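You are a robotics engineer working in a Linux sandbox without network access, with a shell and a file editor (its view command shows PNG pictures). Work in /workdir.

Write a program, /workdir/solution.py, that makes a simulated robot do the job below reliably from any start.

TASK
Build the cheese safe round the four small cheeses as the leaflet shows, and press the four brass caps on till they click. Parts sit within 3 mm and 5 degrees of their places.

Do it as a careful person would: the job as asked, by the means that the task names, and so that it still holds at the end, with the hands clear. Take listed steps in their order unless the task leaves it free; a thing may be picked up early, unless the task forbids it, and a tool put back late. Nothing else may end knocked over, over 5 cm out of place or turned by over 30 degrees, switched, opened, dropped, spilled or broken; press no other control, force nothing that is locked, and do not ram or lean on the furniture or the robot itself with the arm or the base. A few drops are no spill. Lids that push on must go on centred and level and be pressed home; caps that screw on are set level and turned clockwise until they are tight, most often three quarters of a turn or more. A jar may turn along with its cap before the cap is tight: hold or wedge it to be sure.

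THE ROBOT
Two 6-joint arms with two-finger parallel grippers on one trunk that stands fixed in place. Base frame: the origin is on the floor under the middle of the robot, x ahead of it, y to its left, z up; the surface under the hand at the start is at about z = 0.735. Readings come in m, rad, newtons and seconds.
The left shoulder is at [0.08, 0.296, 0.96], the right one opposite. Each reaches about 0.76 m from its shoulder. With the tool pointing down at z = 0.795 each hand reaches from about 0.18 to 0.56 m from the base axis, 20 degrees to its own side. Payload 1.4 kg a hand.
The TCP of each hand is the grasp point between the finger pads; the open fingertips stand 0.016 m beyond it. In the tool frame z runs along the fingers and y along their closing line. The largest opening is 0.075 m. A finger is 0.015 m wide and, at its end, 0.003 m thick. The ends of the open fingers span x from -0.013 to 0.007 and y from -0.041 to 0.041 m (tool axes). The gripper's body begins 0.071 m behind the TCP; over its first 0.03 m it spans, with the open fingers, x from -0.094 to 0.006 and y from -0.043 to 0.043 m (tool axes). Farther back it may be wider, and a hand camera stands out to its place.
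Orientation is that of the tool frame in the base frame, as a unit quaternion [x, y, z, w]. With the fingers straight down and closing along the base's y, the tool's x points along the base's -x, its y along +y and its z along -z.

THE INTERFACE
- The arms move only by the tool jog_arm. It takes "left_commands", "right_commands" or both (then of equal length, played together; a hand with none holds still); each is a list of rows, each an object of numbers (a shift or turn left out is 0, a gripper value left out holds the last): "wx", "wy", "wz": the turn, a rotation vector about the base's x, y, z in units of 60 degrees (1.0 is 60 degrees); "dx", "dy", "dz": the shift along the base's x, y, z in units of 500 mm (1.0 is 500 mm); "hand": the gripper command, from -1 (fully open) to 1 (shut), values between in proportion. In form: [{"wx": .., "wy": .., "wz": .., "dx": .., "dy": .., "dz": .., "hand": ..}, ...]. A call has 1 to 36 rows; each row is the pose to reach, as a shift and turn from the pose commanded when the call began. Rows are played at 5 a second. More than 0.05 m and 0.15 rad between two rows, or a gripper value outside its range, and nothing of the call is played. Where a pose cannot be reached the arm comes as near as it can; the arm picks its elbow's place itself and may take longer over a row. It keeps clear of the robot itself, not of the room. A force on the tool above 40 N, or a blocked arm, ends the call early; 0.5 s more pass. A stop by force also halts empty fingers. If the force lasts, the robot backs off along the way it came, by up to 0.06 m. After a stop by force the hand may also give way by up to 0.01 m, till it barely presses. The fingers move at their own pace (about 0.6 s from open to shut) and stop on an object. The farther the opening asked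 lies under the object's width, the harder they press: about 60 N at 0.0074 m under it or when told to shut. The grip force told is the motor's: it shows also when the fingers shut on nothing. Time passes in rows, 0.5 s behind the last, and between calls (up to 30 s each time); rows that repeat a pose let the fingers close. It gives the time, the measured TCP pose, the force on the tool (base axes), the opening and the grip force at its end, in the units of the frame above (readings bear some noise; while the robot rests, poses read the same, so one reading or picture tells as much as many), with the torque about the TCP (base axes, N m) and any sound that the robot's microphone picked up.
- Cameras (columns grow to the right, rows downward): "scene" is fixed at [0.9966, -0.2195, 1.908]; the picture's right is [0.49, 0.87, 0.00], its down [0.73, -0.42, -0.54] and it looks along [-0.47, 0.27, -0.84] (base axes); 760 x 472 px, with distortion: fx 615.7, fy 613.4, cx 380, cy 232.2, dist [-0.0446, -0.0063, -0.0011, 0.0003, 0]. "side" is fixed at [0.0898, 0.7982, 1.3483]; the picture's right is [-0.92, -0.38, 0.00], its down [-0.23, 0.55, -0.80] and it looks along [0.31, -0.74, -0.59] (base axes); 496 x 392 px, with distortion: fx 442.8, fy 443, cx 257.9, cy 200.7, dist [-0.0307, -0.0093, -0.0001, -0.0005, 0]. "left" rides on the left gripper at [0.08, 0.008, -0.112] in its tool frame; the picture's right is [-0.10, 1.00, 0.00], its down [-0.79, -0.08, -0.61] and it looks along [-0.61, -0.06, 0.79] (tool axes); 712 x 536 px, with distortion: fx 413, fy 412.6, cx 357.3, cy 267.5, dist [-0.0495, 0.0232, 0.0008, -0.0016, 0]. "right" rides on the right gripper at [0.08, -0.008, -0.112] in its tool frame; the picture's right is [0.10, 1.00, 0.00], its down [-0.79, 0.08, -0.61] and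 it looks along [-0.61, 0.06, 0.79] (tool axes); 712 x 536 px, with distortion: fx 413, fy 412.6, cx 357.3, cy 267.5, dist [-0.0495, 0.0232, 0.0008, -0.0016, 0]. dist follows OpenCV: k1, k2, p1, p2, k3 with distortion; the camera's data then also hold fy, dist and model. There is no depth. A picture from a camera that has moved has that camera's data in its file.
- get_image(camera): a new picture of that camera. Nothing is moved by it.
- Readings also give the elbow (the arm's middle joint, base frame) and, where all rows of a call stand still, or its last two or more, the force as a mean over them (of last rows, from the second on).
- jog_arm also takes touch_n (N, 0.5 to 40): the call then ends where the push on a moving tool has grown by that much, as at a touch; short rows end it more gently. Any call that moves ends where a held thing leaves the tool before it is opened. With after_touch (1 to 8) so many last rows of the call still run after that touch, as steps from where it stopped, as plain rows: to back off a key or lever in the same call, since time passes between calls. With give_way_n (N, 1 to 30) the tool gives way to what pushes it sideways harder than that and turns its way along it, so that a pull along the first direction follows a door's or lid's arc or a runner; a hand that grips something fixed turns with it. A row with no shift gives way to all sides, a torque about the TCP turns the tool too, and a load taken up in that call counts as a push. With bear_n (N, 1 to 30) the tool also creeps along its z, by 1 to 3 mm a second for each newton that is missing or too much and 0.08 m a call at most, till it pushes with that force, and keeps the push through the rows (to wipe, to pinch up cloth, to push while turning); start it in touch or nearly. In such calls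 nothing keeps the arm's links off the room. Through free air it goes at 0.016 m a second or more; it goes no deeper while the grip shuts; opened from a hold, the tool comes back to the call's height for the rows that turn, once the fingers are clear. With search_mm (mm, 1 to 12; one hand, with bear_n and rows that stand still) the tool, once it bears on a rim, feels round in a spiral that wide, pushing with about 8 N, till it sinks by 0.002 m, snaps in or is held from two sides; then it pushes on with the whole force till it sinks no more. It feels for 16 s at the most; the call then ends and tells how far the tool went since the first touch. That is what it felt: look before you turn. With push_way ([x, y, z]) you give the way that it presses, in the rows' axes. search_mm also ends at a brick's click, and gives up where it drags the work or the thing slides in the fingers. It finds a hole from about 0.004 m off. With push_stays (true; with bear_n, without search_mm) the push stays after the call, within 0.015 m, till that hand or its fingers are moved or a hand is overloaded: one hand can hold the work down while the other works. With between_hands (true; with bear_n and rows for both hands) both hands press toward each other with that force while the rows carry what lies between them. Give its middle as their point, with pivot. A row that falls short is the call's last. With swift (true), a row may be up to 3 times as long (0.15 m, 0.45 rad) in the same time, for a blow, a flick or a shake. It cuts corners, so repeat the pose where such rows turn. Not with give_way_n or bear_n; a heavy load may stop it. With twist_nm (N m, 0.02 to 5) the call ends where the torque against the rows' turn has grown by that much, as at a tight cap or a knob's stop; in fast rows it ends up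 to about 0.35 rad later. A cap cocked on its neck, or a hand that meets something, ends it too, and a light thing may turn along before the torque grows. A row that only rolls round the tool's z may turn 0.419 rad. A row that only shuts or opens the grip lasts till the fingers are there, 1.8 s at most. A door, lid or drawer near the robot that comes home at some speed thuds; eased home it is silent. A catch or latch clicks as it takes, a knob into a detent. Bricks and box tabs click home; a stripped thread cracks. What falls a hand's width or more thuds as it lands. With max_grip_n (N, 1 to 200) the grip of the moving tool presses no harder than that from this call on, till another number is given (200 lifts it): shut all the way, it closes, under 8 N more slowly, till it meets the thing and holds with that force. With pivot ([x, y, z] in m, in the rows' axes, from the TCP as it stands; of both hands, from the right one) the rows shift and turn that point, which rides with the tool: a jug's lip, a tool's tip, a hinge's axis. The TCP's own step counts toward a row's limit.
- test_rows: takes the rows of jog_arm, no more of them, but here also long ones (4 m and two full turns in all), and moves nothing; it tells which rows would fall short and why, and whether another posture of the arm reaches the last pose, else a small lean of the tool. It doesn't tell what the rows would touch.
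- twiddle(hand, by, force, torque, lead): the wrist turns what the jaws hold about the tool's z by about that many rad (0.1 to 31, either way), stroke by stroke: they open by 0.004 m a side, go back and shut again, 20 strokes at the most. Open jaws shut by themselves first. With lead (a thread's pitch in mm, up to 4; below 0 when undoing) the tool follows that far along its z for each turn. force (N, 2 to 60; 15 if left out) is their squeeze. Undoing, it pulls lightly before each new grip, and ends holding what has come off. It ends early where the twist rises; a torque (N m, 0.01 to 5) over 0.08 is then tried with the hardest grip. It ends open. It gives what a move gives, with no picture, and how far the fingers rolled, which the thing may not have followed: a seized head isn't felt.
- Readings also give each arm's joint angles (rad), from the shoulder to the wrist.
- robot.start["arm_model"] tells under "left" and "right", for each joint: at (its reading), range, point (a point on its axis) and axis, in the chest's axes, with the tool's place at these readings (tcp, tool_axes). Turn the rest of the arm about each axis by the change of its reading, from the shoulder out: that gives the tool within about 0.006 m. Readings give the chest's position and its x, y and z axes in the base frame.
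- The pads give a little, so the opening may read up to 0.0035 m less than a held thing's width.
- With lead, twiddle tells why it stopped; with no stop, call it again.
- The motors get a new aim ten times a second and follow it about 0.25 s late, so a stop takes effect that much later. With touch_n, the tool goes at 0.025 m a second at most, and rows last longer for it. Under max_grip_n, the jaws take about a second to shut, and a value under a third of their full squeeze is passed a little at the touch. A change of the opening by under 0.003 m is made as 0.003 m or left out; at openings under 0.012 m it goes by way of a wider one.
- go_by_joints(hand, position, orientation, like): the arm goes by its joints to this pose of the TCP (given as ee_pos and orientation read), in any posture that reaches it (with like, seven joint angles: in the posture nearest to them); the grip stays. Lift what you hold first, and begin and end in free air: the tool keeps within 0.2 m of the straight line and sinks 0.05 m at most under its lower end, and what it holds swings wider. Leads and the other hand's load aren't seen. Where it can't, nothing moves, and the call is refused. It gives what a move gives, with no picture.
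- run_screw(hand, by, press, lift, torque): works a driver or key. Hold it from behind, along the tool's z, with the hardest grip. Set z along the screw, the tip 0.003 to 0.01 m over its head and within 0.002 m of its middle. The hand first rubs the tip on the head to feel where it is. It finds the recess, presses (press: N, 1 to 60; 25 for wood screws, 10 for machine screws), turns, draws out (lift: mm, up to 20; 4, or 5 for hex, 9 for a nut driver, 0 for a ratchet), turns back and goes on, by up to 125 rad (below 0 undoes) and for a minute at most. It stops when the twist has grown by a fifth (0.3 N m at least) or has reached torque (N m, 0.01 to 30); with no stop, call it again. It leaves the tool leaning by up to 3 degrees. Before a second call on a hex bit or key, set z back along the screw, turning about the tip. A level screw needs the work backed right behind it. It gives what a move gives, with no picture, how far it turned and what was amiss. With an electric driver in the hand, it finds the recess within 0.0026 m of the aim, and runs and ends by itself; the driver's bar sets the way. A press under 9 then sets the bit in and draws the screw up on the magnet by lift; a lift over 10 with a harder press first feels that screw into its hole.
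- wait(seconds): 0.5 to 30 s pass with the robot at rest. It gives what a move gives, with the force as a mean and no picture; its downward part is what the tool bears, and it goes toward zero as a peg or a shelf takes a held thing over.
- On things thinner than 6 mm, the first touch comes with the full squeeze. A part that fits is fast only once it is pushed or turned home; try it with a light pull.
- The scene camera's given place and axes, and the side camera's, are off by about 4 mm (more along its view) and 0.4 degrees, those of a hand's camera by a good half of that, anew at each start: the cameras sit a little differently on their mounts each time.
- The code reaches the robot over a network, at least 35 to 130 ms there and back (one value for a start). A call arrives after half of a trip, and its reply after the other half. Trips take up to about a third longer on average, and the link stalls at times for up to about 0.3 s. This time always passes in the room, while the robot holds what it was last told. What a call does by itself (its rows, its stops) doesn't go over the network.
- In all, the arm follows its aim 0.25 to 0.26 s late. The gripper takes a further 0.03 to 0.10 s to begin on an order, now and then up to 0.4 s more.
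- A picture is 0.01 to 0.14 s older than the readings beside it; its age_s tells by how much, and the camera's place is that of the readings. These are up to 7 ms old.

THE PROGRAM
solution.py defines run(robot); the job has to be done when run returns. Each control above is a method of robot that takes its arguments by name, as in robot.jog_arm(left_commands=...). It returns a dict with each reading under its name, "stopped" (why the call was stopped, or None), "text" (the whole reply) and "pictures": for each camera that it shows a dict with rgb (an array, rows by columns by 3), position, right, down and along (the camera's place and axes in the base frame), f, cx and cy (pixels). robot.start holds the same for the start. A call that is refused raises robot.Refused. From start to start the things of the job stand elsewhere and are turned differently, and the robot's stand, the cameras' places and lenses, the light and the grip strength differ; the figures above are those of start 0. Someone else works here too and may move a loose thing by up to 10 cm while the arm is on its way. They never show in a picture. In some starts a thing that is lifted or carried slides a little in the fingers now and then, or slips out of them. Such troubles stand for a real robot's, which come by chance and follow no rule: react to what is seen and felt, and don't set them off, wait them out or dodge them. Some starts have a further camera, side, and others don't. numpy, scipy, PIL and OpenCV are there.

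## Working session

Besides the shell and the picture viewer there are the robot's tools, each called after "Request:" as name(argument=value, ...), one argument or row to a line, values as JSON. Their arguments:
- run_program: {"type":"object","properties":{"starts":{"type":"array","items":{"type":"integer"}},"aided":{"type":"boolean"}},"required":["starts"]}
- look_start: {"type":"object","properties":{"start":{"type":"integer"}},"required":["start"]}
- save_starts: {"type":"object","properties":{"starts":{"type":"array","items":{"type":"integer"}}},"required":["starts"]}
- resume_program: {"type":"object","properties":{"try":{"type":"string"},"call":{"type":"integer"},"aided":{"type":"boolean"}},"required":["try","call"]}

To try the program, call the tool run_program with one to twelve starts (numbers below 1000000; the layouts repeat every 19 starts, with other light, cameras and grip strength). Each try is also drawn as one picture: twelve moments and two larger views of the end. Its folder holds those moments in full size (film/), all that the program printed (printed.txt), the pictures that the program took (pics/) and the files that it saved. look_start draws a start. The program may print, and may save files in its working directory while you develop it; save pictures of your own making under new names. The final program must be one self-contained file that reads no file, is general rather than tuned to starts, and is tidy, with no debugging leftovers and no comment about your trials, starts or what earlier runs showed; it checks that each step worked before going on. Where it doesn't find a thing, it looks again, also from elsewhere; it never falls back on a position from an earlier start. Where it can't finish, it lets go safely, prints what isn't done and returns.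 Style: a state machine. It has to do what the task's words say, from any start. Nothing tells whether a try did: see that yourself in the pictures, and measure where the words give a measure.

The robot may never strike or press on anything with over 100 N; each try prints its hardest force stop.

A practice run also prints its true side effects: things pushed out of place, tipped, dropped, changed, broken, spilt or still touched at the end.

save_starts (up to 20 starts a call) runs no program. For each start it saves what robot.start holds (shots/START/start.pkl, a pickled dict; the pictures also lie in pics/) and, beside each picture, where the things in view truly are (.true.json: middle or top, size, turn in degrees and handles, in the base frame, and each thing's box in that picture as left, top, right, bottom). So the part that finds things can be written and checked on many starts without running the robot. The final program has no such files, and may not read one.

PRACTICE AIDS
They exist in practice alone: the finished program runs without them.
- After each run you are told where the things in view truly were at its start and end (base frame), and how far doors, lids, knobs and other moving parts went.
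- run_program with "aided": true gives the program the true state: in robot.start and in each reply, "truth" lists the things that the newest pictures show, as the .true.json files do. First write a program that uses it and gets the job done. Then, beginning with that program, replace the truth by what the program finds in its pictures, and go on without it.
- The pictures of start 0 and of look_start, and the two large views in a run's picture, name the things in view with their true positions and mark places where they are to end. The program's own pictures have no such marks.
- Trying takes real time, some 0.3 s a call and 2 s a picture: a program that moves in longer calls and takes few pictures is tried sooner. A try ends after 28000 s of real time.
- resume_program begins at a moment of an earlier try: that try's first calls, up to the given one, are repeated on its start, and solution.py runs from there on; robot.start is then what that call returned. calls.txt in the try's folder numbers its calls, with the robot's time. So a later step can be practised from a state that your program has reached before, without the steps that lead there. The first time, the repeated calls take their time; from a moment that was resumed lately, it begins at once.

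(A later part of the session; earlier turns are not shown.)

```bash
cd /workdir && cat src/30_camera.py src/40_fit.py src/45_seek.py
```

```text
# ---------------------------------------------------------------- pictures

class Picture:
    """One picture with its lens, and the cue maps in which the parts' edges are sought."""

    def __init__(self, camera, data):
        self.camera = camera
        self.rgb = np.asarray(data["rgb"], np.float32)
        self.focal = np.array([data["f"], data.get("fy", data["f"])])
        self.centre = np.array([data["cx"], data["cy"]]) - 0.5
        self.dist = np.asarray(data.get("dist", np.zeros(5)), float)
        self.size = np.array(self.rgb.shape[1::-1])
        u, _, v = np.linalg.svd(np.array([data["right"], data["down"], data["along"]]).T)
        self.given = pose(u @ v, data["position"])
        self.maps = {}

    def project(self, P):
        xy = P[..., :2] / np.maximum(P[..., 2:], 1e-3)
        x, y = xy[..., 0], xy[..., 1]
        k1, k2, p1, p2 = self.dist[:4]
        r = np.minimum(x * x + y * y, 1.6)
        gain = 1 + r * (k1 + k2 * r)
        bent = np.stack([x * gain + 2 * p1 * x * y + p2 * (r + 2 * x * x),
                         y * gain + 2 * p2 * x * y + p1 * (r + 2 * y * y)], -1)
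        return bent * self.focal + self.centre

    def rays(self, uv):
        K = np.array([[self.focal[0], 0, self.centre[0]], [0, self.focal[1], self.centre[1]], [0, 0, 1]])
        xy = cv2.undistortPoints(np.asarray(uv, float).reshape(-1, 1, 2), K, self.dist).reshape(-1, 2)
        return np.c_[xy, np.ones(len(xy))]

    def shows(self, P, border=4):
        uv = self.project(P)
        return (P[..., 2] > 0.02) & np.all((uv > border) & (uv < self.size - 1 - border), -1)

    def cues(self, blur):
        """Maps in which a part stands out by about one from what is round it."""
        if blur not in self.maps:
            if blur == 0:
                r, g, b = cv2.split(np.log(cv2.GaussianBlur(self.rgb, (0, 0), 0.7) + 12))
                light, green, brass = (r + g + b) / 3, (g - r) / 0.3, (0.3 * r + 0.7 * g - b) / 0.35
                self.maps[0] = np.stack([b / 0.45, green, light / 0.25, brass, -light / 0.5, light / 0.2, green, brass])
            else:
                self.maps[blur] = np.stack([cv2.GaussianBlur(m, (0, 0), blur) for m in self.cues(0)])
        return self.maps[blur]

    def tints(self):
        """Maps, from 0 to 1, of how well each pixel has the kit's colours."""
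        def above(x, width):
            return np.clip(0.5 + x / width, 0, 1)

        def blurred(image, width):
            return cv2.GaussianBlur(image, (0, 0), width)

        r, g, b = cv2.split(np.log(blurred(self.rgb, 0.7) + 12))
        red, yellow, light = r - g, g - b, (r + g + b) / 3
        grain = blurred(np.abs(light - blurred(light, 2)), 2.5)
        return np.stack([above(0.17 - red, 0.1) * above(red + 0.1, 0.08) * above(0.33 - yellow, 0.14) * above(light - 4.85, 0.5),
                         above(-0.1 - red, 0.1) * above(yellow + 0.03, 0.1),
                         above(yellow - 0.72, 0.3) * above(0.58 - red, 0.2),
                         above(4.4 - light, 0.5) * above(red - 0.15, 0.2),
                         above(grain - 0.06, 0.08) * blurred(above(yellow - 0.25, 0.2) * above(0.35 - red, 0.1), 2),
                         above(yellow - 0.48, 0.3) * above(red - 0.03, 0.1)])


def pick(image, uv):
    uv = uv.astype(np.float32)
    return cv2.remap(image, uv[..., 0], uv[..., 1], cv2.INTER_LINEAR, borderMode=cv2.BORDER_REPLICATE)


def contrast(maps, cue, inside, outside):
    """How well the cue maps step down from the inside points to the outside ones; edges run along axis 1."""
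    step = np.zeros(inside.shape[:2], np.float32)
    for c in np.unique(cue):
        own = cue == c
        d = pick(maps[c], inside[:, own]) - pick(maps[c], outside[:, own])
        if c == SHINY:
            d = np.maximum(d, 0.6 * (pick(maps[LIGHT], inside[:, own]) - pick(maps[LIGHT], outside[:, own])))
        step[:, own] = np.abs(d) * 0.7 if c == ANY else d
    return np.clip(step, -0.4, 1)


# ---------------------------------------------------------------- fitting a shape to a picture

class Outline:
    """Edge samples of a shape at a pose T in the camera's axes, as they fall in the picture."""

    def __init__(self, picture, edges, T):
        self.edges, self.cue = edges, edges[:, CUE].astype(int)
        P = apply(T, edges[:, AT])
        self.uv = picture.project(P)
        along = unit(picture.project(P + 1e-4 * edges[:, ALONG] @ T[:3, :3].T) - self.uv)
        normal = np.c_[-along[:, 1], along[:, 0]]
        inward = picture.project(P + 1e-4 * edges[:, INWARD] @ T[:3, :3].T) - self.uv
        self.normal = normal * np.where((normal * inward).sum(1) < 0, -1, 1)[:, None]
        n = self.normal * picture.focal / P[:, 2:]
        pull = np.c_[n, -(n * P[:, :2]).sum(1) / P[:, 2]] @ T[:3, :3]
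        self.slope = np.c_[pull, np.cross(edges[:, AT], pull)]      # pixels along the normal per change of pose

    def weigh(self, root):
        """For a doubt of root times its transpose: how each sample moves with it, and how much each should count.
        The few samples that alone fix some direction count for more."""
        slope = self.slope @ root
        say = (slope @ np.linalg.inv(slope.T @ slope + np.eye(6) * len(slope) * 0.05) * slope).sum(1) + 1e-9
        return slope, 0.4 / len(say) + 0.6 * say / say.sum()


def search_pose(picture, edges, T, root, rng):
    """Coarse to fine random search for the pose, among those that the doubt allows, whose edges show best."""
    edges = edges[::max(1, len(edges) // 130)]
    outline = Outline(picture, edges, T)
    slope, weight = outline.weigh(root)
    gram = slope.T @ (slope * weight[:, None])
    reach = np.sqrt(np.trace(gram))
    if reach < 1.2:
        return T
    levels = [w for w in (12, 8, 5, 3, 2, 1.5) if w <= max(1.5, 0.6 * reach)]
    z = np.vstack([np.zeros((1, 6)), rng.normal(size=(int(np.clip(120 * reach, 300, 1800)), 6)) * 1.25])
    for width in levels + [1.5]:
        d = z @ root.T
        R = T[:3, :3] @ Rotation.from_rotvec(d[:, 3:]).as_matrix()
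        P = edges[:, AT] @ R.transpose(0, 2, 1) + apply(T, d[:, :3])[:, None]
        uv = picture.project(P.astype(np.float32))
        step = contrast(picture.cues(width / 2 if width > 2 else 0), outline.cue,
                        uv + outline.normal * width, uv - outline.normal * width)
        step[np.any((uv < 1) | (uv > picture.size - 2), -1)] = 0.15
        order = np.argsort(0.006 * (z ** 2).sum(1) - step @ weight)
        best = z[order[:24]]
        jitter = np.linalg.cholesky(np.linalg.inv(gram * (3.0 / width) ** 2 + np.eye(6) * 3))
        z = np.vstack([best, np.repeat(best, 18, 0) + rng.normal(size=(24 * 18, 6)) @ jitter.T])
    return T @ step_pose(root @ best[0])


def find_edges(picture, outline, reach):
    """For each sample: the distance to the likeliest edge along its normal, and how clear that edge is."""
    s = np.arange(-np.ceil(reach) - 2, np.ceil(reach) + 2.1, 0.5)
    path = outline.uv + s[:, None, None] * outline.normal
    beside = np.c_[-outline.normal[:, 1], outline.normal[:, 0]]
    colour = sum(pick(picture.rgb, path + beside * k) for k in (-1.0, 0.0, 1.0)) / 3
    change = np.linalg.norm(colour[3:] + colour[2:-1] - colour[1:-2] - colour[:-3], axis=2) / 2
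    middle, s = (path[1:-2] + path[2:-1]) / 2, (s[1:-2] + s[2:-1]) / 2
    clear = contrast(picture.cues(0), outline.cue, middle + 1.5 * outline.normal, middle - 1.5 * outline.normal)
    clear = np.maximum(clear, np.minimum(change / 25, 0.7 * (outline.cue == ANY) + 0.45 * (outline.cue >= GLOSSY)))
    peak = np.zeros(change.shape, bool)
    peak[1:-1] = (change[1:-1] >= change[2:]) & (change[1:-1] > change[:-2]) & (change[1:-1] > 3)
    merit = peak * clear * np.sqrt(np.minimum(change, 30)) * np.exp(-(s[:, None] / reach) ** 2)
    k, i = np.clip(merit.argmax(0), 1, len(s) - 2), np.arange(len(outline.uv))
    a, b, c = change[k - 1, i], change[k, i], change[k + 1, i]
    offset = s[k] + 0.5 * np.clip(0.5 * (a - c) / np.minimum(a - 2 * b + c, -1e-6), -1, 1)
    return offset, np.where(merit[k, i] > 0, np.clip((clear[k, i] - 0.1) / 0.5, 0, 1), 0)


class Fit:
    """What a picture tells of a pose: information and evidence about its change from the expected one."""

    def __init__(self, picture, visible, expected, cov, rng, rough=0.25 * MM):
        self.T, self.share, self.count, self.surprise = expected, 0.0, 0, 0.0
        edges = visible(expected)
        if len(edges) < 8:
            return
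        root = np.linalg.cholesky(cov + np.eye(6) * 1e-14)
        T = search_pose(picture, edges, expected, root, rng)
        prior, glare = np.linalg.inv(cov + np.eye(6) * 1e-14), 0.0
        blur = np.hypot(1, rough * picture.focal[0] / np.percentile(apply(T, edges[:, AT])[:, 2], 25))
        for turn, reach in enumerate(np.array([2, 1, 0.5, 0]) + 1.5 * blur):
            if turn < 2:
                edges = visible(T)
                if len(edges) < 8:
                    return
            outline = Outline(picture, edges, T)
            offset, clear = find_edges(picture, outline, reach)
            now = pose_step(inv(expected) @ T)
            wanted = offset + outline.slope @ now
            for _ in range(4):
                weight = clear / (1 + ((wanted - outline.slope @ now - glare) / (0.4 * reach)) ** 2) ** 2
                weight /= (0.35 * blur) ** 2 * (3 + weight.sum() / 25)       # neighbouring samples share their errors
                common = weight / (weight.sum() + (0.3 * blur) ** -2)        # all edges may show a little too far out or in
                pull = (outline.slope - common @ outline.slope) * weight[:, None]
                self.information, self.evidence = pull.T @ outline.slope, pull.T @ wanted
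                now = np.linalg.solve(prior + self.information, self.evidence)
                glare = common @ (wanted - outline.slope @ now)
            T = expected @ step_pose(now)
        self.T, self.edges = T, edges
        self.miss, self.glare = wanted - outline.slope @ now - glare, glare
        self.found = (clear > 0.3) & (np.abs(self.miss) < blur)
        self.count, self.share = len(edges), self.found @ outline.weigh(root)[1]
        self.surprise, self.misfit = now @ prior @ now, np.where(self.found, np.abs(self.miss) / blur, 1).mean()



# ---------------------------------------------------------------- seeking a thing anywhere on the table

PALE, MINT, GOLD, WALNUT, STRIPED, OAK = range(6)
TABLE_TOP = np.array([(0.205, -0.56), (0.88, 0.56)])


def spots(xs, ys, zs):
    return np.array(list(itertools.product(*map(np.atleast_1d, (xs, ys, zs)))), float)


def fence(half_x, half_y, z):
    """Spots round a rectangle."""
    share = np.array([-0.7, 0, 0.7])
    return np.vstack([spots((-half_x, half_x), share * half_y, z), spots(share * half_x, (-half_y, half_y), z)])


def hoop(radius, z):
    return circle(radius, z, ANY, count=8)[:, AT] / MM


def hollowness(picture, T):
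    """For a cap at T in the camera's axes: 1 if its hole faces the camera and is dark, -1 if it should be and isn't."""
    hole, rim = (np.percentile(pick(picture.rgb, picture.project(apply(T, hoop(r, 0) * MM))[None])[..., 0], 25) for r in (2, 6.8))
    facing = np.clip(unit(T[:3, 3]) @ T[:3, 2] / 0.3 - 0.7, 0, 1)
    return facing * np.clip((0.75 - hole / (rim + 1)) / 0.2, -1, 1)


def clutter(picture, eye, spot):
    """Nought if the table round a spot is plain; more if its colours change, as in a pattern on the floor."""
    rings = np.array([circle(r, 0, ANY, count=24)[:, AT] for r in (18, 23, 28, 34)]) + (*spot[:2], TABLE)
    colours = np.stack([pick(picture.cues(0)[cue], picture.project(apply(inv(eye), rings))) for cue in (GREEN, BRASS)])
    return 8 * max(0.0, np.percentile(np.linalg.norm(colours - np.roll(colours, 1, -1), axis=0), 40) - 0.08)


def unexplained(picture, eye, bodies):
    """A map of the pixels that none of some bodies covers; each is a pose and its solids."""
    mask = np.pad(np.zeros(picture.size[::-1] - 2, np.uint8), 1, constant_values=1)
    for T, solids in bodies:
        for solid in solids:
            P = apply(inv(eye) @ T, solid.corners)
            if P[:, 2].min() > 0.02 and np.abs(picture.project(P)).max() < 1e4:
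                cv2.fillConvexPoly(mask, cv2.convexHull(picture.project(P).astype(np.int32)), 1)
    return 1 - cv2.dilate(mask, np.ones((3, 3))).astype(np.float32)


class Clue:
    """One way for a thing to lie on the table, and the colours that it shows then.
    Marks are (spots in mm, tint, weight): with a negative weight the tint should end before those spots."""

    def __init__(self, shape, step, yaws, marks, rest=np.eye(4), loose=(0.7, 0.2), least=0.3, worth=0.0):
        self.shape, self.step, self.rest, self.loose = shape, step * MM, rest, loose
        self.least, self.worth = least, worth       # the score that a seed needs, and the merit that a find needs
        self.yaws = np.array(yaws) * DEG
        self.marks = [(P * MM, tint, weight) for P, tint, weight in marks]

    def doubt(self, T, sideways, yaw):
        """The covariance of a pose that lies this way, give or take mm and degrees on the table."""
        A = adjoint(inv(T) @ pose(None, apply(T, self.shape.middle)))
        return A @ spread(np.array([sideways, sideways, self.loose[0]]), np.array([self.loose[1], self.loose[1], yaw])) @ A.T

    def seeds(self, picture, eye, free):
        """The likeliest poses, each with its score."""
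        xs, ys = (np.arange(a, b, self.step) for a, b in TABLE_TOP.T)
        grid = spots(xs, ys, TABLE)
        seen = apply(inv(eye), grid).astype(np.float32)
        shown = picture.shows(seen, -30)
        if not shown.any():
            return []
        grid, seen = grid[shown], seen[shown]
        scores = np.zeros((len(self.yaws), len(grid)))
        for P, tint, weight in self.marks:
            image = np.where(free > 0, picture.tints[tint], np.float32(0.3))
            for score, yaw in zip(scores, self.yaws):
                uv = picture.project((P @ rz(yaw).T @ eye[:3, :3]).astype(np.float32)[:, None] + seen)
                score += weight * np.hstack([pick(image, part) for part in np.array_split(uv, 1 + len(grid) // 30000, 1)]).mean(0)
        best, found = scores.max(0), []
        while len(found) < 24 and best.max() > self.least:
            k = best.argmax()
            found.append((best[k], pose(rz(self.yaws[scores[:, k].argmax()]), grid[k]) @ self.rest))
            best[np.linalg.norm(grid - grid[k], axis=1) < max(3.5 * self.step, 0.015)] = 0
        return found


class Fallen(Clue):
    """A post or a panel that has fallen, and may lie or lean in any way. It is sought as a few rods, in several views at once.
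    A rod is its two ends, the way that it faces, its width, the cue in which it stands out (below zero, sinks in) and a weight.
    A view is a picture, the camera's pose and the pixels that nothing else accounts for."""

    def __init__(self, shape, rest, turns, tint, rods):
        super().__init__(shape, 4, (), (), rest, (3, 3))
        self.turns = turns          # about its middle: what the rods don't tell apart
        self.rods = [(np.linspace(a, b, 6) * MM, np.array(facing), width * MM, *rest) for a, b, facing, width, *rest in rods]
        self.tint, self.anchors = tint, np.vstack([rod[0] for rod in self.rods])
        self.waist, self.corners = pose(None, shape.middle), box(*np.c_[shape.low, shape.high] / MM).corners

    def turned(self, T, R, way=(0, 0, 0)):
        return T @ self.waist @ pose(R, way) @ inv(self.waist)

    def laid(self, view, spot, count, rng):
        """Random poses low over the table near a spot, each with a point of a rod on a pixel of its tint."""
        picture, eye, free = view
        uv = np.argwhere(free * picture.tints[self.tint] > 0.5)[:, ::-1]
        if not len(uv):
            return np.zeros((0, 4, 4))
        rays = (picture.rays(uv) @ eye[:3, :3].T)[rng.integers(len(uv), size=count)]
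        R = Rotation.from_quat(rng.normal(size=(count, 4)))
        anchors = R.apply(self.anchors[rng.integers(len(self.anchors), size=count)])
        heights = TABLE + rng.exponential(0.02, count) + anchors[:, 2] - (R.as_matrix()[:, 2] @ self.corners.T).min(1)
        P = eye[:3, 3] + rays * ((heights - eye[2, 3]) / np.minimum(rays[:, 2], -0.01))[:, None]
        return pose(R.as_matrix(), P - anchors)[np.linalg.norm((P - spot)[:, :2], axis=1) < 0.25]

    def score(self, view, T, blur):
        picture, eye, free = view
        score, tint, T = np.zeros(len(T)), picture.tints[self.tint], (inv(eye) @ T).astype(np.float32)
        for P, facing, width, cue, weight in self.rods:
            P = apply(T, P.astype(np.float32))
            side = np.cross(unit(P[:, -1] - P[:, 0]), unit(P[:, 2]))
            worth = np.linalg.norm(side, axis=1) * (np.clip(-3 * (T[:, :3, :3] @ facing * unit(P[:, 2])).sum(1) - 0.6, 0, 1) if facing.any() else 1)
            left, middle, right = (picture.project(P + k * width * unit(side)[:, None]) for k in (-1, 0, 1))
            a, b = (np.clip(np.sign(cue) * (pick(picture.cues(blur)[abs(cue)], middle) - pick(picture.cues(blur)[abs(cue)], uv)), -1, 1) for uv in (left, right))
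            own = pick(tint, middle) if cue > 0 else pick(tint, left) * pick(tint, right)
            score += weight * worth * ((own * (np.minimum(a, b) + 0.25 * (a + b) + 0.1) - 0.25) * pick(free, middle)).mean(1)
        return score

    def guesses(self, views, spot, obstacles, rng):
        """Breeds the best of many random poses. Gives a few that differ."""
        T = np.vstack([self.laid(view, spot, 300000 // len(views), rng) for view in views])
        for size in (3, 3, 2, 2, 1.5, 1, 1, 0.6, 0.4, 0) if len(T) else ():
            parts = np.array_split(T, 1 + len(T) // 9000)
            score = np.hstack([sum(self.score(view, part, 2 if size > 1 else 0) for view in views) for part in parts])
            T, score = T[np.argsort(-score)[:2000]], -np.sort(-score)[:2000]
            balls = placed(T, self.shape.balls[::4])
            score += 20 * np.minimum(np.minimum(clearance(balls, obstacles, 0), balls[..., 2].min(1) - TABLE) + 0.005, 0)
            middles, best = (T @ self.waist)[:, :3, 3], []
            while len(best) < 40 * size + 3 and score.max() > -np.inf:
                best.append(score.argmax())
                score[(np.linalg.norm(middles - middles[best[-1]], axis=1) < 0.008) & (T[:, :3, 2] @ T[best[-1], :3, 2] > 0.98)] = -np.inf
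            T = np.repeat(T[best], 80 if size else 1, 0)
            d = rng.normal(size=(len(T), 6)) * size * rng.uniform(0, 2, (len(T), 6)) * (np.arange(len(T)) % 80 > 0)[:, None]
            T = self.turned(T, Rotation.from_rotvec(d[:, 3:] * 2 * DEG).as_matrix(), d[:, :3] * 1.5 * MM)
        return T


def all_clues():
    card = np.vstack([spots(149 * t, (-180, -60, 60, 180), 5 + 257 * t) for t in (0.1, 0.5, 0.9)])
    beside_card = np.vstack([spots(149 * t, (-240, 240), 5 + 257 * t) for t in (0.1, 0.5, 0.9)])
    pins, rails, square = (-78, -26, 26, 78), (-75, -25, 25, 75), range(0, 90, 10)
    return {
        "leaflet": [Clue(SHAPES["leaflet"], 14, range(-36, 37, 6), [
            (card, PALE, 0.6), (spots((15, 170), (-190, 0, 190), 3), PALE, 0.4), (beside_card, PALE, -0.3),
            (fence(118, 235, 0) + (95, 0, 0), PALE, -0.5)], least=0.25, worth=1.0)],
        "base": [Clue(SHAPES["base"], 9, square, [(fence(76, 76, 28), PALE, 0.6), (spots((-40, 0, 40), (-40, 0, 40), 21), PALE, 0.4),
                                                  (fence(112, 112, 14), PALE, -0.8)])],
        "roof": [Clue(SHAPES["roof"], 9, square, [(fence(74, 74, PLATE), MINT, 0.6), (fence(38, 38, 23), MINT, 0.4),
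                                                  (fence(102, 102, 5), MINT, -0.8)])],
        "holder": [Clue(row_shape("holder"), 6, range(-30, 31, 6), [
            (spots(rails, (-52, -20, 20, 52), 109), MINT, 0.6), (spots(rails, (-53, 53), (50, 85)), MINT, 0.4),
            (spots(rails, (-75, 75), 112), MINT, -0.35), (spots((-97, 97), (-40, 0, 40), 112), MINT, -0.35)], least=0.2)],
        "stand": [Clue(row_shape("stand"), 6, range(48, 133, 7), [
            (spots(pins, 0, (136, 142, 148)), GOLD, 0.5), (spots(pins, 0, (50, 80, 110)), GOLD, 0.2), (fence(99, 21, 14), WALNUT, 0.5),
            (spots((-104, -52, 0, 52, 104), 0, 146), GOLD, -0.3), (fence(122, 44, 4), WALNUT, -0.4)], least=0.15)],
        "rack": [Clue(SHAPES["rack"], 7, square, [(spots((-42, -20, 20, 42), (-42, -20, 20, 42), 9), STRIPED, 1),
                                                  (fence(72, 72, 5), STRIPED, -1)], least=0.2)],
        "cheese": [Clue(SHAPES["cheese"], 5, [0], [(hoop(11, 24), PALE, 1), (hoop(36, 17), PALE, -0.8)], shift(0, 0, 0.005), (4, 10), 0.45)],
        "cap": [Clue(SHAPES["bare cap"], 3, [0], [(hoop(5.5, 9), GOLD, 1), (hoop(22, 9), GOLD, -1)], rest, (1, 2), 0.45, 0.75)
                for rest in (pose(ry(np.pi / 2), (-0.011, 0, 0.009)), np.eye(4))]}


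CLUES = all_clues()
FALLEN = {"post": Fallen(SHAPES["whole post"], pose(ry(np.pi / 2), (0, 0, 0.011)),
                         [rz(roll * DEG) @ rx(flip) for roll in (-15, 0, 15) for flip in (0, np.pi)], OAK,
                         [((0, 0, 129), (0, 0, 144), (0, 0, 0), 8, BRASS, 0.3)]
                         + [(9 * out + 22 * UP, 9 * out + 118 * UP, out, 6.5, -LIGHT, 1) for out in about_z(4)[:, :3, 0]]),
          "panel": Fallen(SHAPES["panel"], np.eye(4), [np.eye(3)], MINT,
                          [((54 * s, 0, 19), (54 * s, 0, 90), (0, 0, 0), 13, GREEN, 0.3) for s in (1, -1)]
                          + [((-38, 0, z), (38, 0, z), (0, 0, 0), 13, GREEN, 0.3) for z in (6.5, 102.5)])}
```

```bash
cd /workdir && cat src/50_belief.py
```

```text
# ---------------------------------------------------------------- where things are, and how surely

class Belief:
    """One Kalman filter over the arms' errors, the cameras' errors and the poses of all things."""

    def __init__(self):
        self.cov, self.nodes = np.zeros((0, 0)), []

    def add(self, node, cov):
        node.block = slice(len(self.cov), len(self.cov) + len(cov))
        self.cov = np.pad(self.cov, (0, len(cov)))
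        self.cov[node.block, node.block] = cov
        self.nodes.append(node)

    def relative(self, origin, node):
        """A node's pose in the axes of another (None for the room's), and how that varies with the state."""
        T, J = node.locate()
        if origin is None:
            return T, J
        A, K = origin.locate()
        T = inv(A) @ T
        return T, J - adjoint(inv(T)) @ K

    def doubt(self, origin, node, slips=()):
        """The covariance of a relative pose; larger by some (node, covariance) slips, if these are supposed."""
        J = self.relative(origin, node)[1]
        return J @ self.cov @ J.T + sum(J[:, other.give] @ cov @ J[:, other.give].T for other, cov in slips)

    def learn(self, origin, node, information, evidence):
        """Takes in a measurement of a node's pose, given as a change from what relative() tells."""
        T, J = self.relative(origin, node)
        shared = self.cov @ J.T
        prior = J @ shared
        mix = np.linalg.inv(np.eye(6) + information @ prior)
        wanted = T @ step_pose(prior @ mix @ evidence)
        self.correct(shared @ mix @ evidence)
        rest = pose_step(inv(self.relative(origin, node)[0]) @ wanted)
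        self.correct(shared @ mix @ information @ rest)
        self.cov -= shared @ mix @ information @ shared.T
        self.cov = (self.cov + self.cov.T) / 2

    def correct(self, change):
        for node in self.nodes:
            node.correct(change[node.block])

    def rewrite(self, block, J, noise):
        """Replaces some states by J times the old state, plus noise."""
        rows = J @ self.cov
        own = rows @ J.T + noise
        self.cov[block], self.cov[:, block] = rows, rows.T
        self.cov[block, block] = own


class Node:
    """A part of the filter's state. Its last six entries are those that may give way at any time."""

    @property
    def give(self):
        return slice(self.block.stop - 6, self.block.stop)

    def loosen(self, cov):
        self.belief.cov[self.give, self.give] += cov


class Frame(Node):
    """A pose that rides on a parent, or stands in the room."""

    def __init__(self, belief, T, cov, parent=None):
        self.belief, self.local, self.parent = belief, T, parent
        belief.add(self, cov)

    @property
    def T(self):
        return self.local if self.parent is None else self.parent.T @ self.local

    def locate(self):
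        T, J = (np.eye(4), np.zeros((6, len(self.belief.cov)))) if self.parent is None else self.parent.locate()
        J = adjoint(inv(self.local)) @ J
        J[:, self.block] += np.eye(6)
        return T @ self.local, J

    def correct(self, change):
        self.local = self.local @ step_pose(change)

    def reset(self, T, cov, parent=None):
        self.local, self.parent = T, parent
        self.belief.rewrite(self.block, np.zeros((6, len(self.belief.cov))), cov)

    def hand_to(self, parent):
        """From now on it rides on another parent."""
        self.local, J = self.belief.relative(parent, self)
        self.parent = parent
        self.belief.rewrite(self.block, J, 0)


# ---------------------------------------------------------------- an arm's chain
# Joints: swing, shoulder, elbow, wrist pitch, wrist yaw and roll, all zero with the arm straight up.

UPPER_ARM, FOREARM, WRIST, BEND = 0.264, 0.25225, 0.074, 0.2402
WRIST_TO_TCP = shift(0.044, 0, 0.16635)
JOINT_AXES = (2, 1, 1, 1, 0, 2)
LOWEST = np.array([-2.5, -1.5359, 0.0349, -1.5359, -1.5359, -2.0595])
HIGHEST = np.array([2.5, 2.0595, 3.0543, 1.5359, 1.5359, 2.0595])
WEIGHTS = ((1, 0.13, 1.2), (2, 0.12, 1.0), (3, 0.04, 0.45), (4, 0.03, 0.4), (5, 0.08, 0.6))   # link, reach, kg


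class Chain(Node):
    """An arm's links: as its motors report them, and as they truly lie, which is learnt from pictures."""

    LINKS, SAG, PLAY, SLOP = slice(0, 36), slice(36, 40), 40, slice(41, 47)
    SLOP_SIZE = np.array([0.1, 0.07, 0.08, 0.12, 0.1, 0.1]) * DEG

    def __init__(self, belief, side, q):
        self.belief, self.q, self.slack = belief, q, 0.0
        self.root = np.array([0.06, 0.3 if side == "left" else -0.3, 0.96])
        self.drawn = [shift(*self.root), shift(0.02, 0, 0), pose(ry(-BEND), (0, 0, UPPER_ARM)),
                      pose(ry(BEND), (0, 0, FOREARM)), shift(0, 0, WRIST), np.eye(4)]
        self.errors = np.zeros(47)
        self.errors[self.SAG], self.errors[self.PLAY] = np.array([0.03, 0.03, 0.4, 0.4]) * DEG, 0.15 * DEG
        links = np.repeat([(7 * MM, 0.7 * DEG)] + [(0.7 * MM, 0.08 * DEG)] * 5, 3, 1)
        links[np.arange(6), 3 + np.array(JOINT_AXES)] = np.array([1.5, 1.5, 1.5, 2.5, 2.5, 3]) * DEG
        belief.add(self, np.diag(np.r_[links.ravel(), np.array([0.06, 0.08, 0.25, 0.3, 0.05]) * DEG, self.SLOP_SIZE] ** 2))
        self.correct(0)

    def correct(self, change):
        self.errors += change
        self.built = [D @ step_pose(e) for D, e in zip(self.drawn, self.errors[self.LINKS].reshape(6, 6))]

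    def wobble(self, times):
        """A slip of the joints, so many times their usual slop."""
        return self, np.diag((times * self.SLOP_SIZE) ** 2)

    @staticmethod
    def unfold(links, q):
        frames = [np.eye(4)]
        for j, link in enumerate(links):
            frames.append(frames[-1] @ link @ pose(turn_about(JOINT_AXES[j], q[..., j])))
        return frames[1:] + [frames[-1] @ WRIST_TO_TCP]

    def reported(self, q):
        """The tool's pose as the robot reads and takes it."""
        return self.unfold(self.drawn, q)[-1]

    def strain(self, q):
        """The torques that the arm's weight puts on shoulder, elbow and wrist."""
        F = self.unfold(self.drawn, q)
        moments = [(k, kg * 9.81, F[k][..., :3, 3] + reach * F[k][..., :3, 2]) for k, reach, kg in WEIGHTS]
        return np.stack([sum(w * (np.cross(UP, p - F[j][..., :3, 3]) * F[j][..., :3, JOINT_AXES[j]]).sum(-1)
                             for k, w, p in moments if k >= j) for j in range(1, 5)], -1)

    def frames(self, q):
        """Where the links and, last, the tool truly lie at these joint readings."""
        true = q + self.errors[self.SLOP]
        true[..., 0] += self.slack * self.errors[self.PLAY]
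        true[..., 1:5] += self.errors[self.SAG] * self.strain(q)
        return self.unfold(self.built, true)

    @property
    def T(self):
        return self.frames(self.q)[-1]

    def locate(self):
        F = self.frames(self.q)
        back, own = inv(F[-1]), np.zeros((6, len(self.errors)))
        for j in range(6):
            own[:, 6 * j:6 * j + 6] = adjoint(back @ (F[j - 1] if j else np.eye(4)) @ self.built[j])
        joints = own[:, np.arange(6) * 6 + 3 + JOINT_AXES]
        own[:, self.SAG], own[:, self.PLAY], own[:, self.SLOP] = joints[:, 1:5] * self.strain(self.q), joints[:, 0] * self.slack, joints
        J = np.zeros((6, len(self.belief.cov)))
        J[:, self.block] = own
        return F[-1], J

    def advance(self, q, asked=None):
        """The joints now read q, after being asked along some postures. What was learnt about their slop fades.
        The swing joint has play: the arm trails its motor, from -1 to 1 times that play."""
        asked = q[None] if asked is None else asked
        way = np.maximum(np.abs(asked - self.q).max(0) - 0.3 * DEG, np.abs(q - self.q))
        keep = np.exp(-(way + 0.3 * way.max()) / (np.array([1, 12, 12, 12, 12, 5]) * DEG))
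        J = np.zeros((6, len(self.belief.cov)))
        J[:, self.give] = np.diag(keep)
        self.belief.rewrite(self.give, J, np.diag(self.SLOP_SIZE ** 2 * (1 - keep ** 2)))
        self.errors[self.SLOP] *= keep
        friction, swing = min(abs(asked[-1, 0] - q[0]), 0.4 * DEG), self.q[0]
        for aim, lag in [(a, friction + 0.02 * DEG) for a in asked[:, 0]] + [(q[0], 0.08 * DEG)]:
            step = np.clip(swing, aim - lag, aim + lag) - swing
            swing, self.slack = swing + step, np.clip(self.slack - step / max(self.errors[self.PLAY], 0.05 * DEG), -1, 1)
        self.q = q

    def joints_for_reported(self, T):
        """Joint readings for reported tool poses; out of reach, those of the stretched arm."""
        W = (T @ inv(WRIST_TO_TCP))[..., :3, 3] - self.root
        swing = heading(W)
        M = rz(-swing) @ T[..., :3, :3]
        yaw, pitch = -np.arcsin(np.clip(M[..., 1, 2], -1, 1)), np.arctan2(M[..., 0, 2], M[..., 2, 2]) % (2 * np.pi)
        N = rx(-yaw) @ ry(-pitch) @ M
        out, up = np.hypot(W[..., 0], W[..., 1]) - 0.02 - WRIST * np.sin(pitch), W[..., 2] - WRIST * np.cos(pitch)
        fold = np.arccos(np.clip((out ** 2 + up ** 2 - UPPER_ARM ** 2 - FOREARM ** 2) / (2 * UPPER_ARM * FOREARM), -1, 1))
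        shoulder = np.arctan2(out, up) - np.arctan2(FOREARM * np.sin(fold), UPPER_ARM + FOREARM * np.cos(fold))
        return np.stack([swing, shoulder, fold + BEND, pitch - shoulder - fold - BEND, yaw, heading(N[..., 0])], -1)

    def joints_for(self, T, rounds=4):
        """Joint readings that truly bring the tool to T, and how many rad are to spare (below 0: out of reach)."""
        q = self.joints_for_reported(T)
        for _ in range(rounds):
            q = self.joints_for_reported(T @ inv(self.frames(q)[-1]) @ self.reported(q))
        return q, self.spare(q)

    @staticmethod
    def spare(q):
        limits = np.minimum(q - LOWEST, HIGHEST - q).min(-1)
        return np.minimum(np.minimum(limits, q[..., 2] - BEND - 0.15), 1.35 - np.abs(q[..., 4]))
```

```bash
cd /workdir && cat src/60_arm.py
```

```text
# ---------------------------------------------------------------- moving an arm

class Trouble(Exception):
    """A step did not go as it should."""


class NoWay(Trouble):
    """A move could not be planned; nothing has moved."""


DOWN = np.diag([-1.0, 1.0, -1.0])
STIFFNESS = np.array([80.0, 80, 80, 10, 10, 10])        # N m per rad
LOADS = {"roof": 2.8, "rack": 0.9, "panel": 0.8, "cheese": 0.55, "post": 0.55, "cap": 0.3}      # N
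SHAKE = np.array([0.6, 1.2, -1.2, 1, 1, 1]) * DEG
DRAG = np.array([0.1, 0.15]) * DEG      # how far shoulder and elbow trail as they lift, for each N m that they bear


def tool_pose(p, head=0.0, tilt=0.0):
    """The tool at p, its back towards the heading head, and its fingers tilted that way from straight down."""
    return pose(rz(head) @ ry(-tilt) @ DOWN, p)


def way_off(T):
    """The way in which open jaws come off a part: up, as far as that leads between them, else back along the fingers."""
    y, z = T[..., :3, 1], T[..., :3, 2]
    return unit(UP - y * y[..., 2:] - 2 * z * y[..., 2:] ** 2)


def shares(A, B, way, turn):
    """Equal steps from one pose to another, none longer than a way and a turn."""
    count = int(max(np.array(apart(A, B)) / (way, turn))) + 1
    return np.arange(1, count + 1) / count


class Arm(Chain):
    def __init__(self, cell, side):
        self.cell, self.side, self.held = cell, side, None
        self.claims = []            # postures that the other arm has to leave free
        self.signs = np.array([1, 1, 1, 1, 1, 1]) if side == "right" else np.array([-1, 1, 1, 1, -1, -1])
        super().__init__(cell.belief, side, self.joint_reading(cell.robot.start))
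        self.read(cell.robot.start)
        self.lose_aim()
        self.trim = np.array([0, -0.08, -0.14, 0.11, 0, 0]) * DEG

    def joint_reading(self, reply):
        return (np.array(reply[self.side + "_joint angles"])[[0, 1, 3, 4, 5, 6]] - [0, 0, 0, 0, np.pi / 2, 0]) * self.signs

    def read(self, reply, asked=None):
        """Takes in a reply; joint angles and tool pose are noisy each in its way, so both are used."""
        q = self.joint_reading(reply)
        F = self.unfold(self.drawn, q)
        told = pose(Rotation.from_quat(reply[self.side + "_orientation"]).as_matrix(), reply[self.side + "_ee_pos"])
        J = np.array([adjoint(inv(F[-1]) @ F[j])[:, 3 + JOINT_AXES[j]] for j in range(6)]).T
        noise = spread(0.15, 0.045) / (0.04 * DEG) ** 2
        self.advance(q + J.T @ np.linalg.solve(J @ J.T + noise, pose_step(inv(F[-1]) @ told)), asked)
        self.opening, self.squeeze = reply[self.side + "_opening"], reply[self.side + "_grasp_force"]
        self.force = np.array(reply.get(self.side + "_mean force") or reply[self.side + "_wrist_force"])

    def lose_aim(self):
        """The aim is where the tool should be, and the pose sent differs from it by what the load takes.
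        At the start and after a stop, both are only guessed."""
        self.aim = self.sent = self.reported(self.q)
        self.aim_known = False

    def bearing(self, T):
        """The command under which the soft joints hold the tool at T, with its load."""
        if not self.held:
            return T
        q = self.joints_for_reported(T)
        middle = apply(self.frames(q)[-1] @ self.held.local, self.held.shape.middle)
        return self.reported(self.pushing(q, middle, LOADS[self.held.kind] * UP))

    def play(self, aims, opening=None, **options):
        """Sends reported tool poses as rows and lets the arm come to rest."""
        poses = [self.bearing(T) for T in aims]
        poses = [between(A, B, share) for A, B in zip([self.sent] + poses, poses) for share in shares(A, B, 0.049, 0.148)] + poses[-1:] * 2
        for first in range(0, len(poses), 36):
            part = poses[first:first + 36]
            steps = [np.r_[(T - self.sent)[:3, 3] / 0.5, rotvec(T[:3, :3] @ self.sent[:3, :3].T) / (60 * DEG)] for T in part]
            rows = [dict(zip(("dx", "dy", "dz", "wx", "wy", "wz"), map(float, s))) for s in steps]
            for row in rows if opening is not None else ():
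                row["hand"] = float(np.clip(1 - 2 * opening / WIDEST, -1, 1))
            reply = self.cell.call("jog_arm", **{self.side + "_commands": rows}, **options)
            stopped = reply["stopped"] or next((f"{key}: {reply[key]}" for key in reply if "out of reach" in key), None)
            self.aim, self.sent = aims[-1], part[-1]
            self.read(reply, None if stopped else self.joints_for_reported(np.array(part)))
            if stopped:
                self.lose_aim()
                raise Trouble(stopped)

    def set_aim(self):
        """In free air: makes the commanded pose a known one again, if the robot lets it."""
        T = self.reported(self.q)
        with contextlib.suppress(Trouble):
            self.read(self.cell.call("go_by_joints", hand=self.side, position=T[:3, 3].tolist(),
                                     orientation=Rotation.from_matrix(T[:3, :3]).as_quat().tolist()))
            self.aim, self.sent, self.aim_known = T, T, True

    def grip(self, opening, force=200):
        self.play([self.aim], opening, max_grip_n=force)

    # -- room to move

    def balls(self, F, opening, held=True):
        """Hand, arm and load as balls, for link frames F."""
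        parts = [placed(F[-1], hand_balls(round(opening / MM))), self.limb_balls(F)]
        if held and self.held:
            parts.append(placed(F[-1] @ self.held.local, self.held.shape.balls))
        return np.concatenate(parts, -2)

    @staticmethod
    def limb_balls(F):
        return np.concatenate([placed(F[k], balls) for k, balls in LIMB_BALLS], -2)

    @staticmethod
    def fist(F, opening):
        """A few large balls round the hand and its camera."""
        tip = opening / MM / 2
        return placed(F[-1], np.array([(-4, tip, 0, 18), (-4, -tip, 0, 18), (-25, 0, -40, 45), (-44, 30, -70, 52), (-44, -30, -70, 52),
                                       (-44, 0, -130, 42), (30, 0, -118, 25), (85, 0, -119, 32)]) * MM)

    def bulk(self, F, opening):
        """A few large balls round the arm, to keep the two arms apart."""
        parts = [self.fist(F, opening), self.limb_balls(F)]
        if self.held:
            parts.append(placed(F[-1] @ self.held.local, self.held.shape.balls[::9] + (0, 0, 0, 0.01)))
        return np.concatenate(parts, -2)

    def room(self, q, opening=None, held=True, ignore=(), far=0.04):
        """The least gap to everything else, for each row of joint readings."""
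        F, opening, other = self.frames(q), self.opening if opening is None else opening, self.other
        balls = self.balls(F, opening, held)
        gap = clearance(balls, self.cell.obstacles(ignore), far)
        gap = np.minimum(gap, (balls[..., 2] - balls[..., 3] - self.cell.floor(balls)).min(1))
        if other not in ignore:
            mine, others = self.bulk(F, opening), other.bulk(other.frames(np.array([other.q, *other.claims])), other.opening).reshape(-1, 4)
            apart_by = np.linalg.norm(mine[:, :, None, :3] - others[:, :3], axis=-1) - mine[..., 3:] - others[:, 3]
            gap = np.minimum(gap, apart_by.min((1, 2)) - 0.008)
        return np.minimum(gap, self.room_to_self(self.fist(F, opening)))

    def room_to_self(self, balls):
        """Keeps the hand off the trunk, the shelf that the arms stand on, and its own shoulder."""
        P = balls[..., :3]
        shelf = np.linalg.norm(np.maximum(P[..., ::2] - (0.163, 0.86), 0), axis=-1)
        shoulder = np.linalg.norm(P - self.root, axis=-1) - 0.09
        return (np.minimum(np.minimum(shelf, shoulder), P[..., 0] - 0.115) - balls[..., 3]).min(1)

    # -- paths

    def stride(self, a, b):
        """About how far the hand goes between two postures."""
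        return (np.abs(a - b) * [0.5, 0.5, 0.4, 0.25, 0.2, 0.12]).sum(-1)

    def ways_out(self, q, margin):
        """From a tight spot: ways up, back along the fingers or aside, each as far as needed to gain room."""
        T, gap, steps = self.frames(q)[-1], self.room(q[None])[0], np.arange(1, 15)[:, None] * 0.012
        directions = [UP, unit(UP - T[:3, 2]), -T[:3, 2]] + [unit((np.cos(a), np.sin(a), 0.4)) for a in np.arange(8) * np.pi / 4]
        lines = list(self.joints_for(moved(T, steps * np.array(directions)[:, None]), 2)[0]) if gap < margin else []
        ways = [(gap, [q])]
        for line in lines and [lines[0], self.nodded(q, np.zeros(3), -steps), *lines[1:]]:
            gaps = self.room(line)
            good = np.cumprod((self.spare(line) > min(0.02, self.spare(q) - 0.01)) & (gaps > gap - 0.003)) > 0
            if good.any():
                last = np.argmax(np.minimum(gaps[good], margin + 0.004))
                ways.append((gaps[last], [q, *line[:last + 1]]))
            if len(ways) > 3 and max(gap for gap, _ in ways) > 0.012:
                break
        enough = min(max(gap for gap, _ in ways) - 0.004, 0.01)
        return [way for gap, way in ways if gap > enough]

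    def path_to(self, goal, margin):
        """A path, as legs of postures, that keeps the margin or nearly as much as its ends have; or None."""
        if self.room(goal[None])[0] < -0.003:
            return None
        exits = [self.ways_out(q, margin) for q in (self.q, goal)]
        mouths = np.array([way[-1] for ways in exits for way in ways])
        spots, gaps = self.frames(mouths)[-1][:, :3, 3], self.room(mouths)

        def free(q):
            away = np.linalg.norm(self.frames(q)[-1][:, None, :3, 3] - spots, axis=-1)
            need = gaps - 0.002 + 0.25 * np.maximum(away - 0.01, 0) + np.clip(0.5 * (away - 0.02), 0, np.maximum(-gaps, 0))
            return self.room(q) > np.minimum(need.min(1), margin)

        def joined(a, b):
            line = np.linspace(a, b, int(self.stride(a, b) / 0.015) + 3)[1:-1]
            return free(line[len(line) // 8::max(1, len(line) // 4)]).all() and free(line).all()

        def legs(out, corners, back):
            return [leg for leg in (out[1:], *([q] for q in corners), [back[-1]], back[-2::-1]) if leg]

        for out, back in itertools.product(*exits):
            if joined(out[-1], back[-1]):
                return legs(out, [], back)
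        trees = [[(way, [way[-1]]) for way in ways] for ways in exits]
        for width in (0.15, 0.25, 0.35, 0.5, 0.5, 0.7):
            share = self.cell.rng.uniform(-0.1, 1.1, (150, 1))
            via = self.q + share * (goal - self.q) + self.cell.rng.normal(size=(150, 6)) * width * [0.6, 1, 1, 1, 0.6, 0.6]
            via = np.clip(via, LOWEST + (0.1, 0.1, 0.42, 0.1, 0.25, 0.1), HIGHEST - (0.1, 0.1, 0.1, 0.1, 0.25, 0.1))
            via = via[free(via)]
            for q in via[np.argsort(self.stride(via, self.q) + self.stride(via, goal))][:20]:
                links = []
                for tree, ways in zip(trees, exits):
                    near = tree[:len(ways)] + sorted(tree[len(ways):], key=lambda node: self.stride(node[1][-1], q))[:2]
                    links.append(next((node for node in near if joined(node[1][-1], q)), None))
                    if links[-1]:
                        tree.append((links[-1][0], links[-1][1] + [q]))
                if all(links):
                    (out, ahead), (back, behind) = links
                    return legs(out, ahead[1:] + [q] + behind[:0:-1], back)
        return None

    def rest(self, insist=True):
        """Gets out of the other arm's way and out of the cameras' sight. If that one bars the way, it goes first."""
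        s = 1 if self.side == "left" else -1
        goal = self.joints_for(tool_pose((0.29, 0.46 * s, 1.06), 0.6 * s, 0.2))[0]
        try:
            if self.stride(self.q, goal) > 0.03:
                self.travel(goal, False)
        except NoWay:
            if not insist or self.other.claims:
                raise
            self.other.rest(False)
            self.travel(goal, False)

    def travel(self, goal, first=True):
        """Goes round everything to a posture, aiming high for the joints' drag. If it comes first, the other arm makes way."""
        if not self.aim_known and self.room(self.q[None])[0] > 0.012:
            self.set_aim()
        way, first = np.linspace(self.q, goal, 12), first and not self.other.held
        if first and (self.room(way) < np.minimum(self.room(way, ignore=[self.other]), 0.035)).any():
            self.other.rest()
        legs = self.path_to(goal, 0.022)
        if not legs and first:
            self.other.rest()
        legs = legs or self.path_to(goal, 0.014)
        if not legs:
            raise NoWay("no free path")
        start, aims = self.joints_for_reported(self.aim), []
        for leg in legs:
            for corner in leg:
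                T = self.reported(np.linspace(start, corner, 12))
                steps = np.array([apart(A, B) for A, B in zip(T, T[1:])]).max(0) * 11
                rows = int(1.35 * max(steps[0] / 0.044, steps[1] / 0.135, np.abs(corner - start).max() / 0.17)) + 1 + (len(leg) == 1)
                t = np.linspace(0, 1, rows + 1)[1:, None]
                aims += list(start + (corner - start) * (0.3 * t + 0.7 * t * t * (3 - 2 * t)))
                start = corner
            aims += aims[-1:]
        aims = np.array(aims)
        aims[:-1, 1:3] -= DRAG * self.strain(aims[:-1])[:, :2]
        self.play(list(self.reported(aims)))

    # -- fine moves

    def steer(self, *corners, step=0.015):
        """Commands one posture after the other, in rows of at most this step."""
        start, aims = self.joints_for_reported(self.aim), []
        for corner in corners:
            way, turn = apart(self.reported(start), self.reported(corner))
            rows = int(max(way / step, turn / (6 * step))) + 1
            aims += list(self.reported(np.linspace(start, corner, rows + 1)[1:]))
            start = corner
        self.play(aims)

    def line(self, T, step=0.015):
        """Takes the tool straight to a true pose."""
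        start = self.frames(self.joints_for_reported(self.aim))[-1]
        way, turn = apart(start, T)
        rows = int(max(way / step, turn / (5 * step))) + 1
        q, spare = self.joints_for(np.array([between(start, T, (k + 1) / rows) for k in range(rows)]))
        if spare.min() < min(-0.08, spare[0] - 0.01) or spare[-1] < -0.12:
            raise NoWay("out of reach")
        self.steer(*q, step=0.022)

    def withdraw(self, way):
        """Takes the hand up and away. If the arm is too short for that, an empty hand backs along its fingers, or the shoulder lifts."""
        T, step = self.T, 0.008 if self.held else 0.015
        for direction in (UP,) if self.held else (way_off(T), unit(UP - T[:3, 2]), -T[:3, 2]):
            with contextlib.suppress(NoWay):
                return self.line(moved(T, way * direction), step)
        return self.steer(self.nodded(self.q, np.zeros(3), -way), step=step)

    def levers(self, q, point):
        """How a point that rides with the tool (given in the room) moves with each joint."""
        F = self.frames(q)
        return np.array([np.cross(F[j][:3, JOINT_AXES[j]], point - F[j][:3, 3]) for j in range(6)]).T

    def pushing(self, q, point, force):
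        """The command under which the soft joints, held at q, push with this force at a point."""
        return q + self.levers(q, point).T @ force / STIFFNESS

    def above(self, T, height):
        """The posture for a tool pose raised by some height. Where the arm is too short for that, the shoulder does the rest."""
        heights = np.linspace(height, 0, 8)
        q, spare = self.joints_for(moved(T, heights[:, None] * UP))
        if spare.max() <= 0:
            raise NoWay("out of reach")
        k = np.argmax(spare > min(0.1, 0.7 * spare.max()))
        return self.nodded(q[k], np.zeros(3), heights[k] - height)

    def settle(self, T, point, within, tries=4, shake=1.0):
        """Brings the tool to T, judged sideways at a point in its axes. A fading shake frees the joints of friction."""
        goal = self.joints_for(T)[0]
        for _ in range(tries):
            self.steer(*[goal + self.trim + a * shake * SHAKE for a in (0.6, -0.5, 0.4, -0.3, 0.2, 0)], step=0.03)
            self.trim = np.clip(self.trim + 0.3 * (goal - self.q), -0.4 * DEG, 0.4 * DEG)
            miss = apply(self.T, point) - apply(T, point)
            if np.linalg.norm(miss[:2]) < within:
                break
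        return miss

    def jiggle(self, q, shake):
        """Commands a posture and shakes about it, so that the joints and a load in touch don't stick."""
        self.steer(q, *[q + a * shake * SHAKE for a in (1, -1, 1, -1, 0)], step=0.0055)

    def nodded(self, q, point, drop):
        """The posture in which the shoulder alone has taken a point of the tool's axes lower by drop.
        The other joints stay stuck in their friction, so this move keeps to its line."""
        lever = self.levers(q, apply(self.frames(q)[-1], point))[2, 1]
        return q + np.eye(6)[1] * -drop / lever
```

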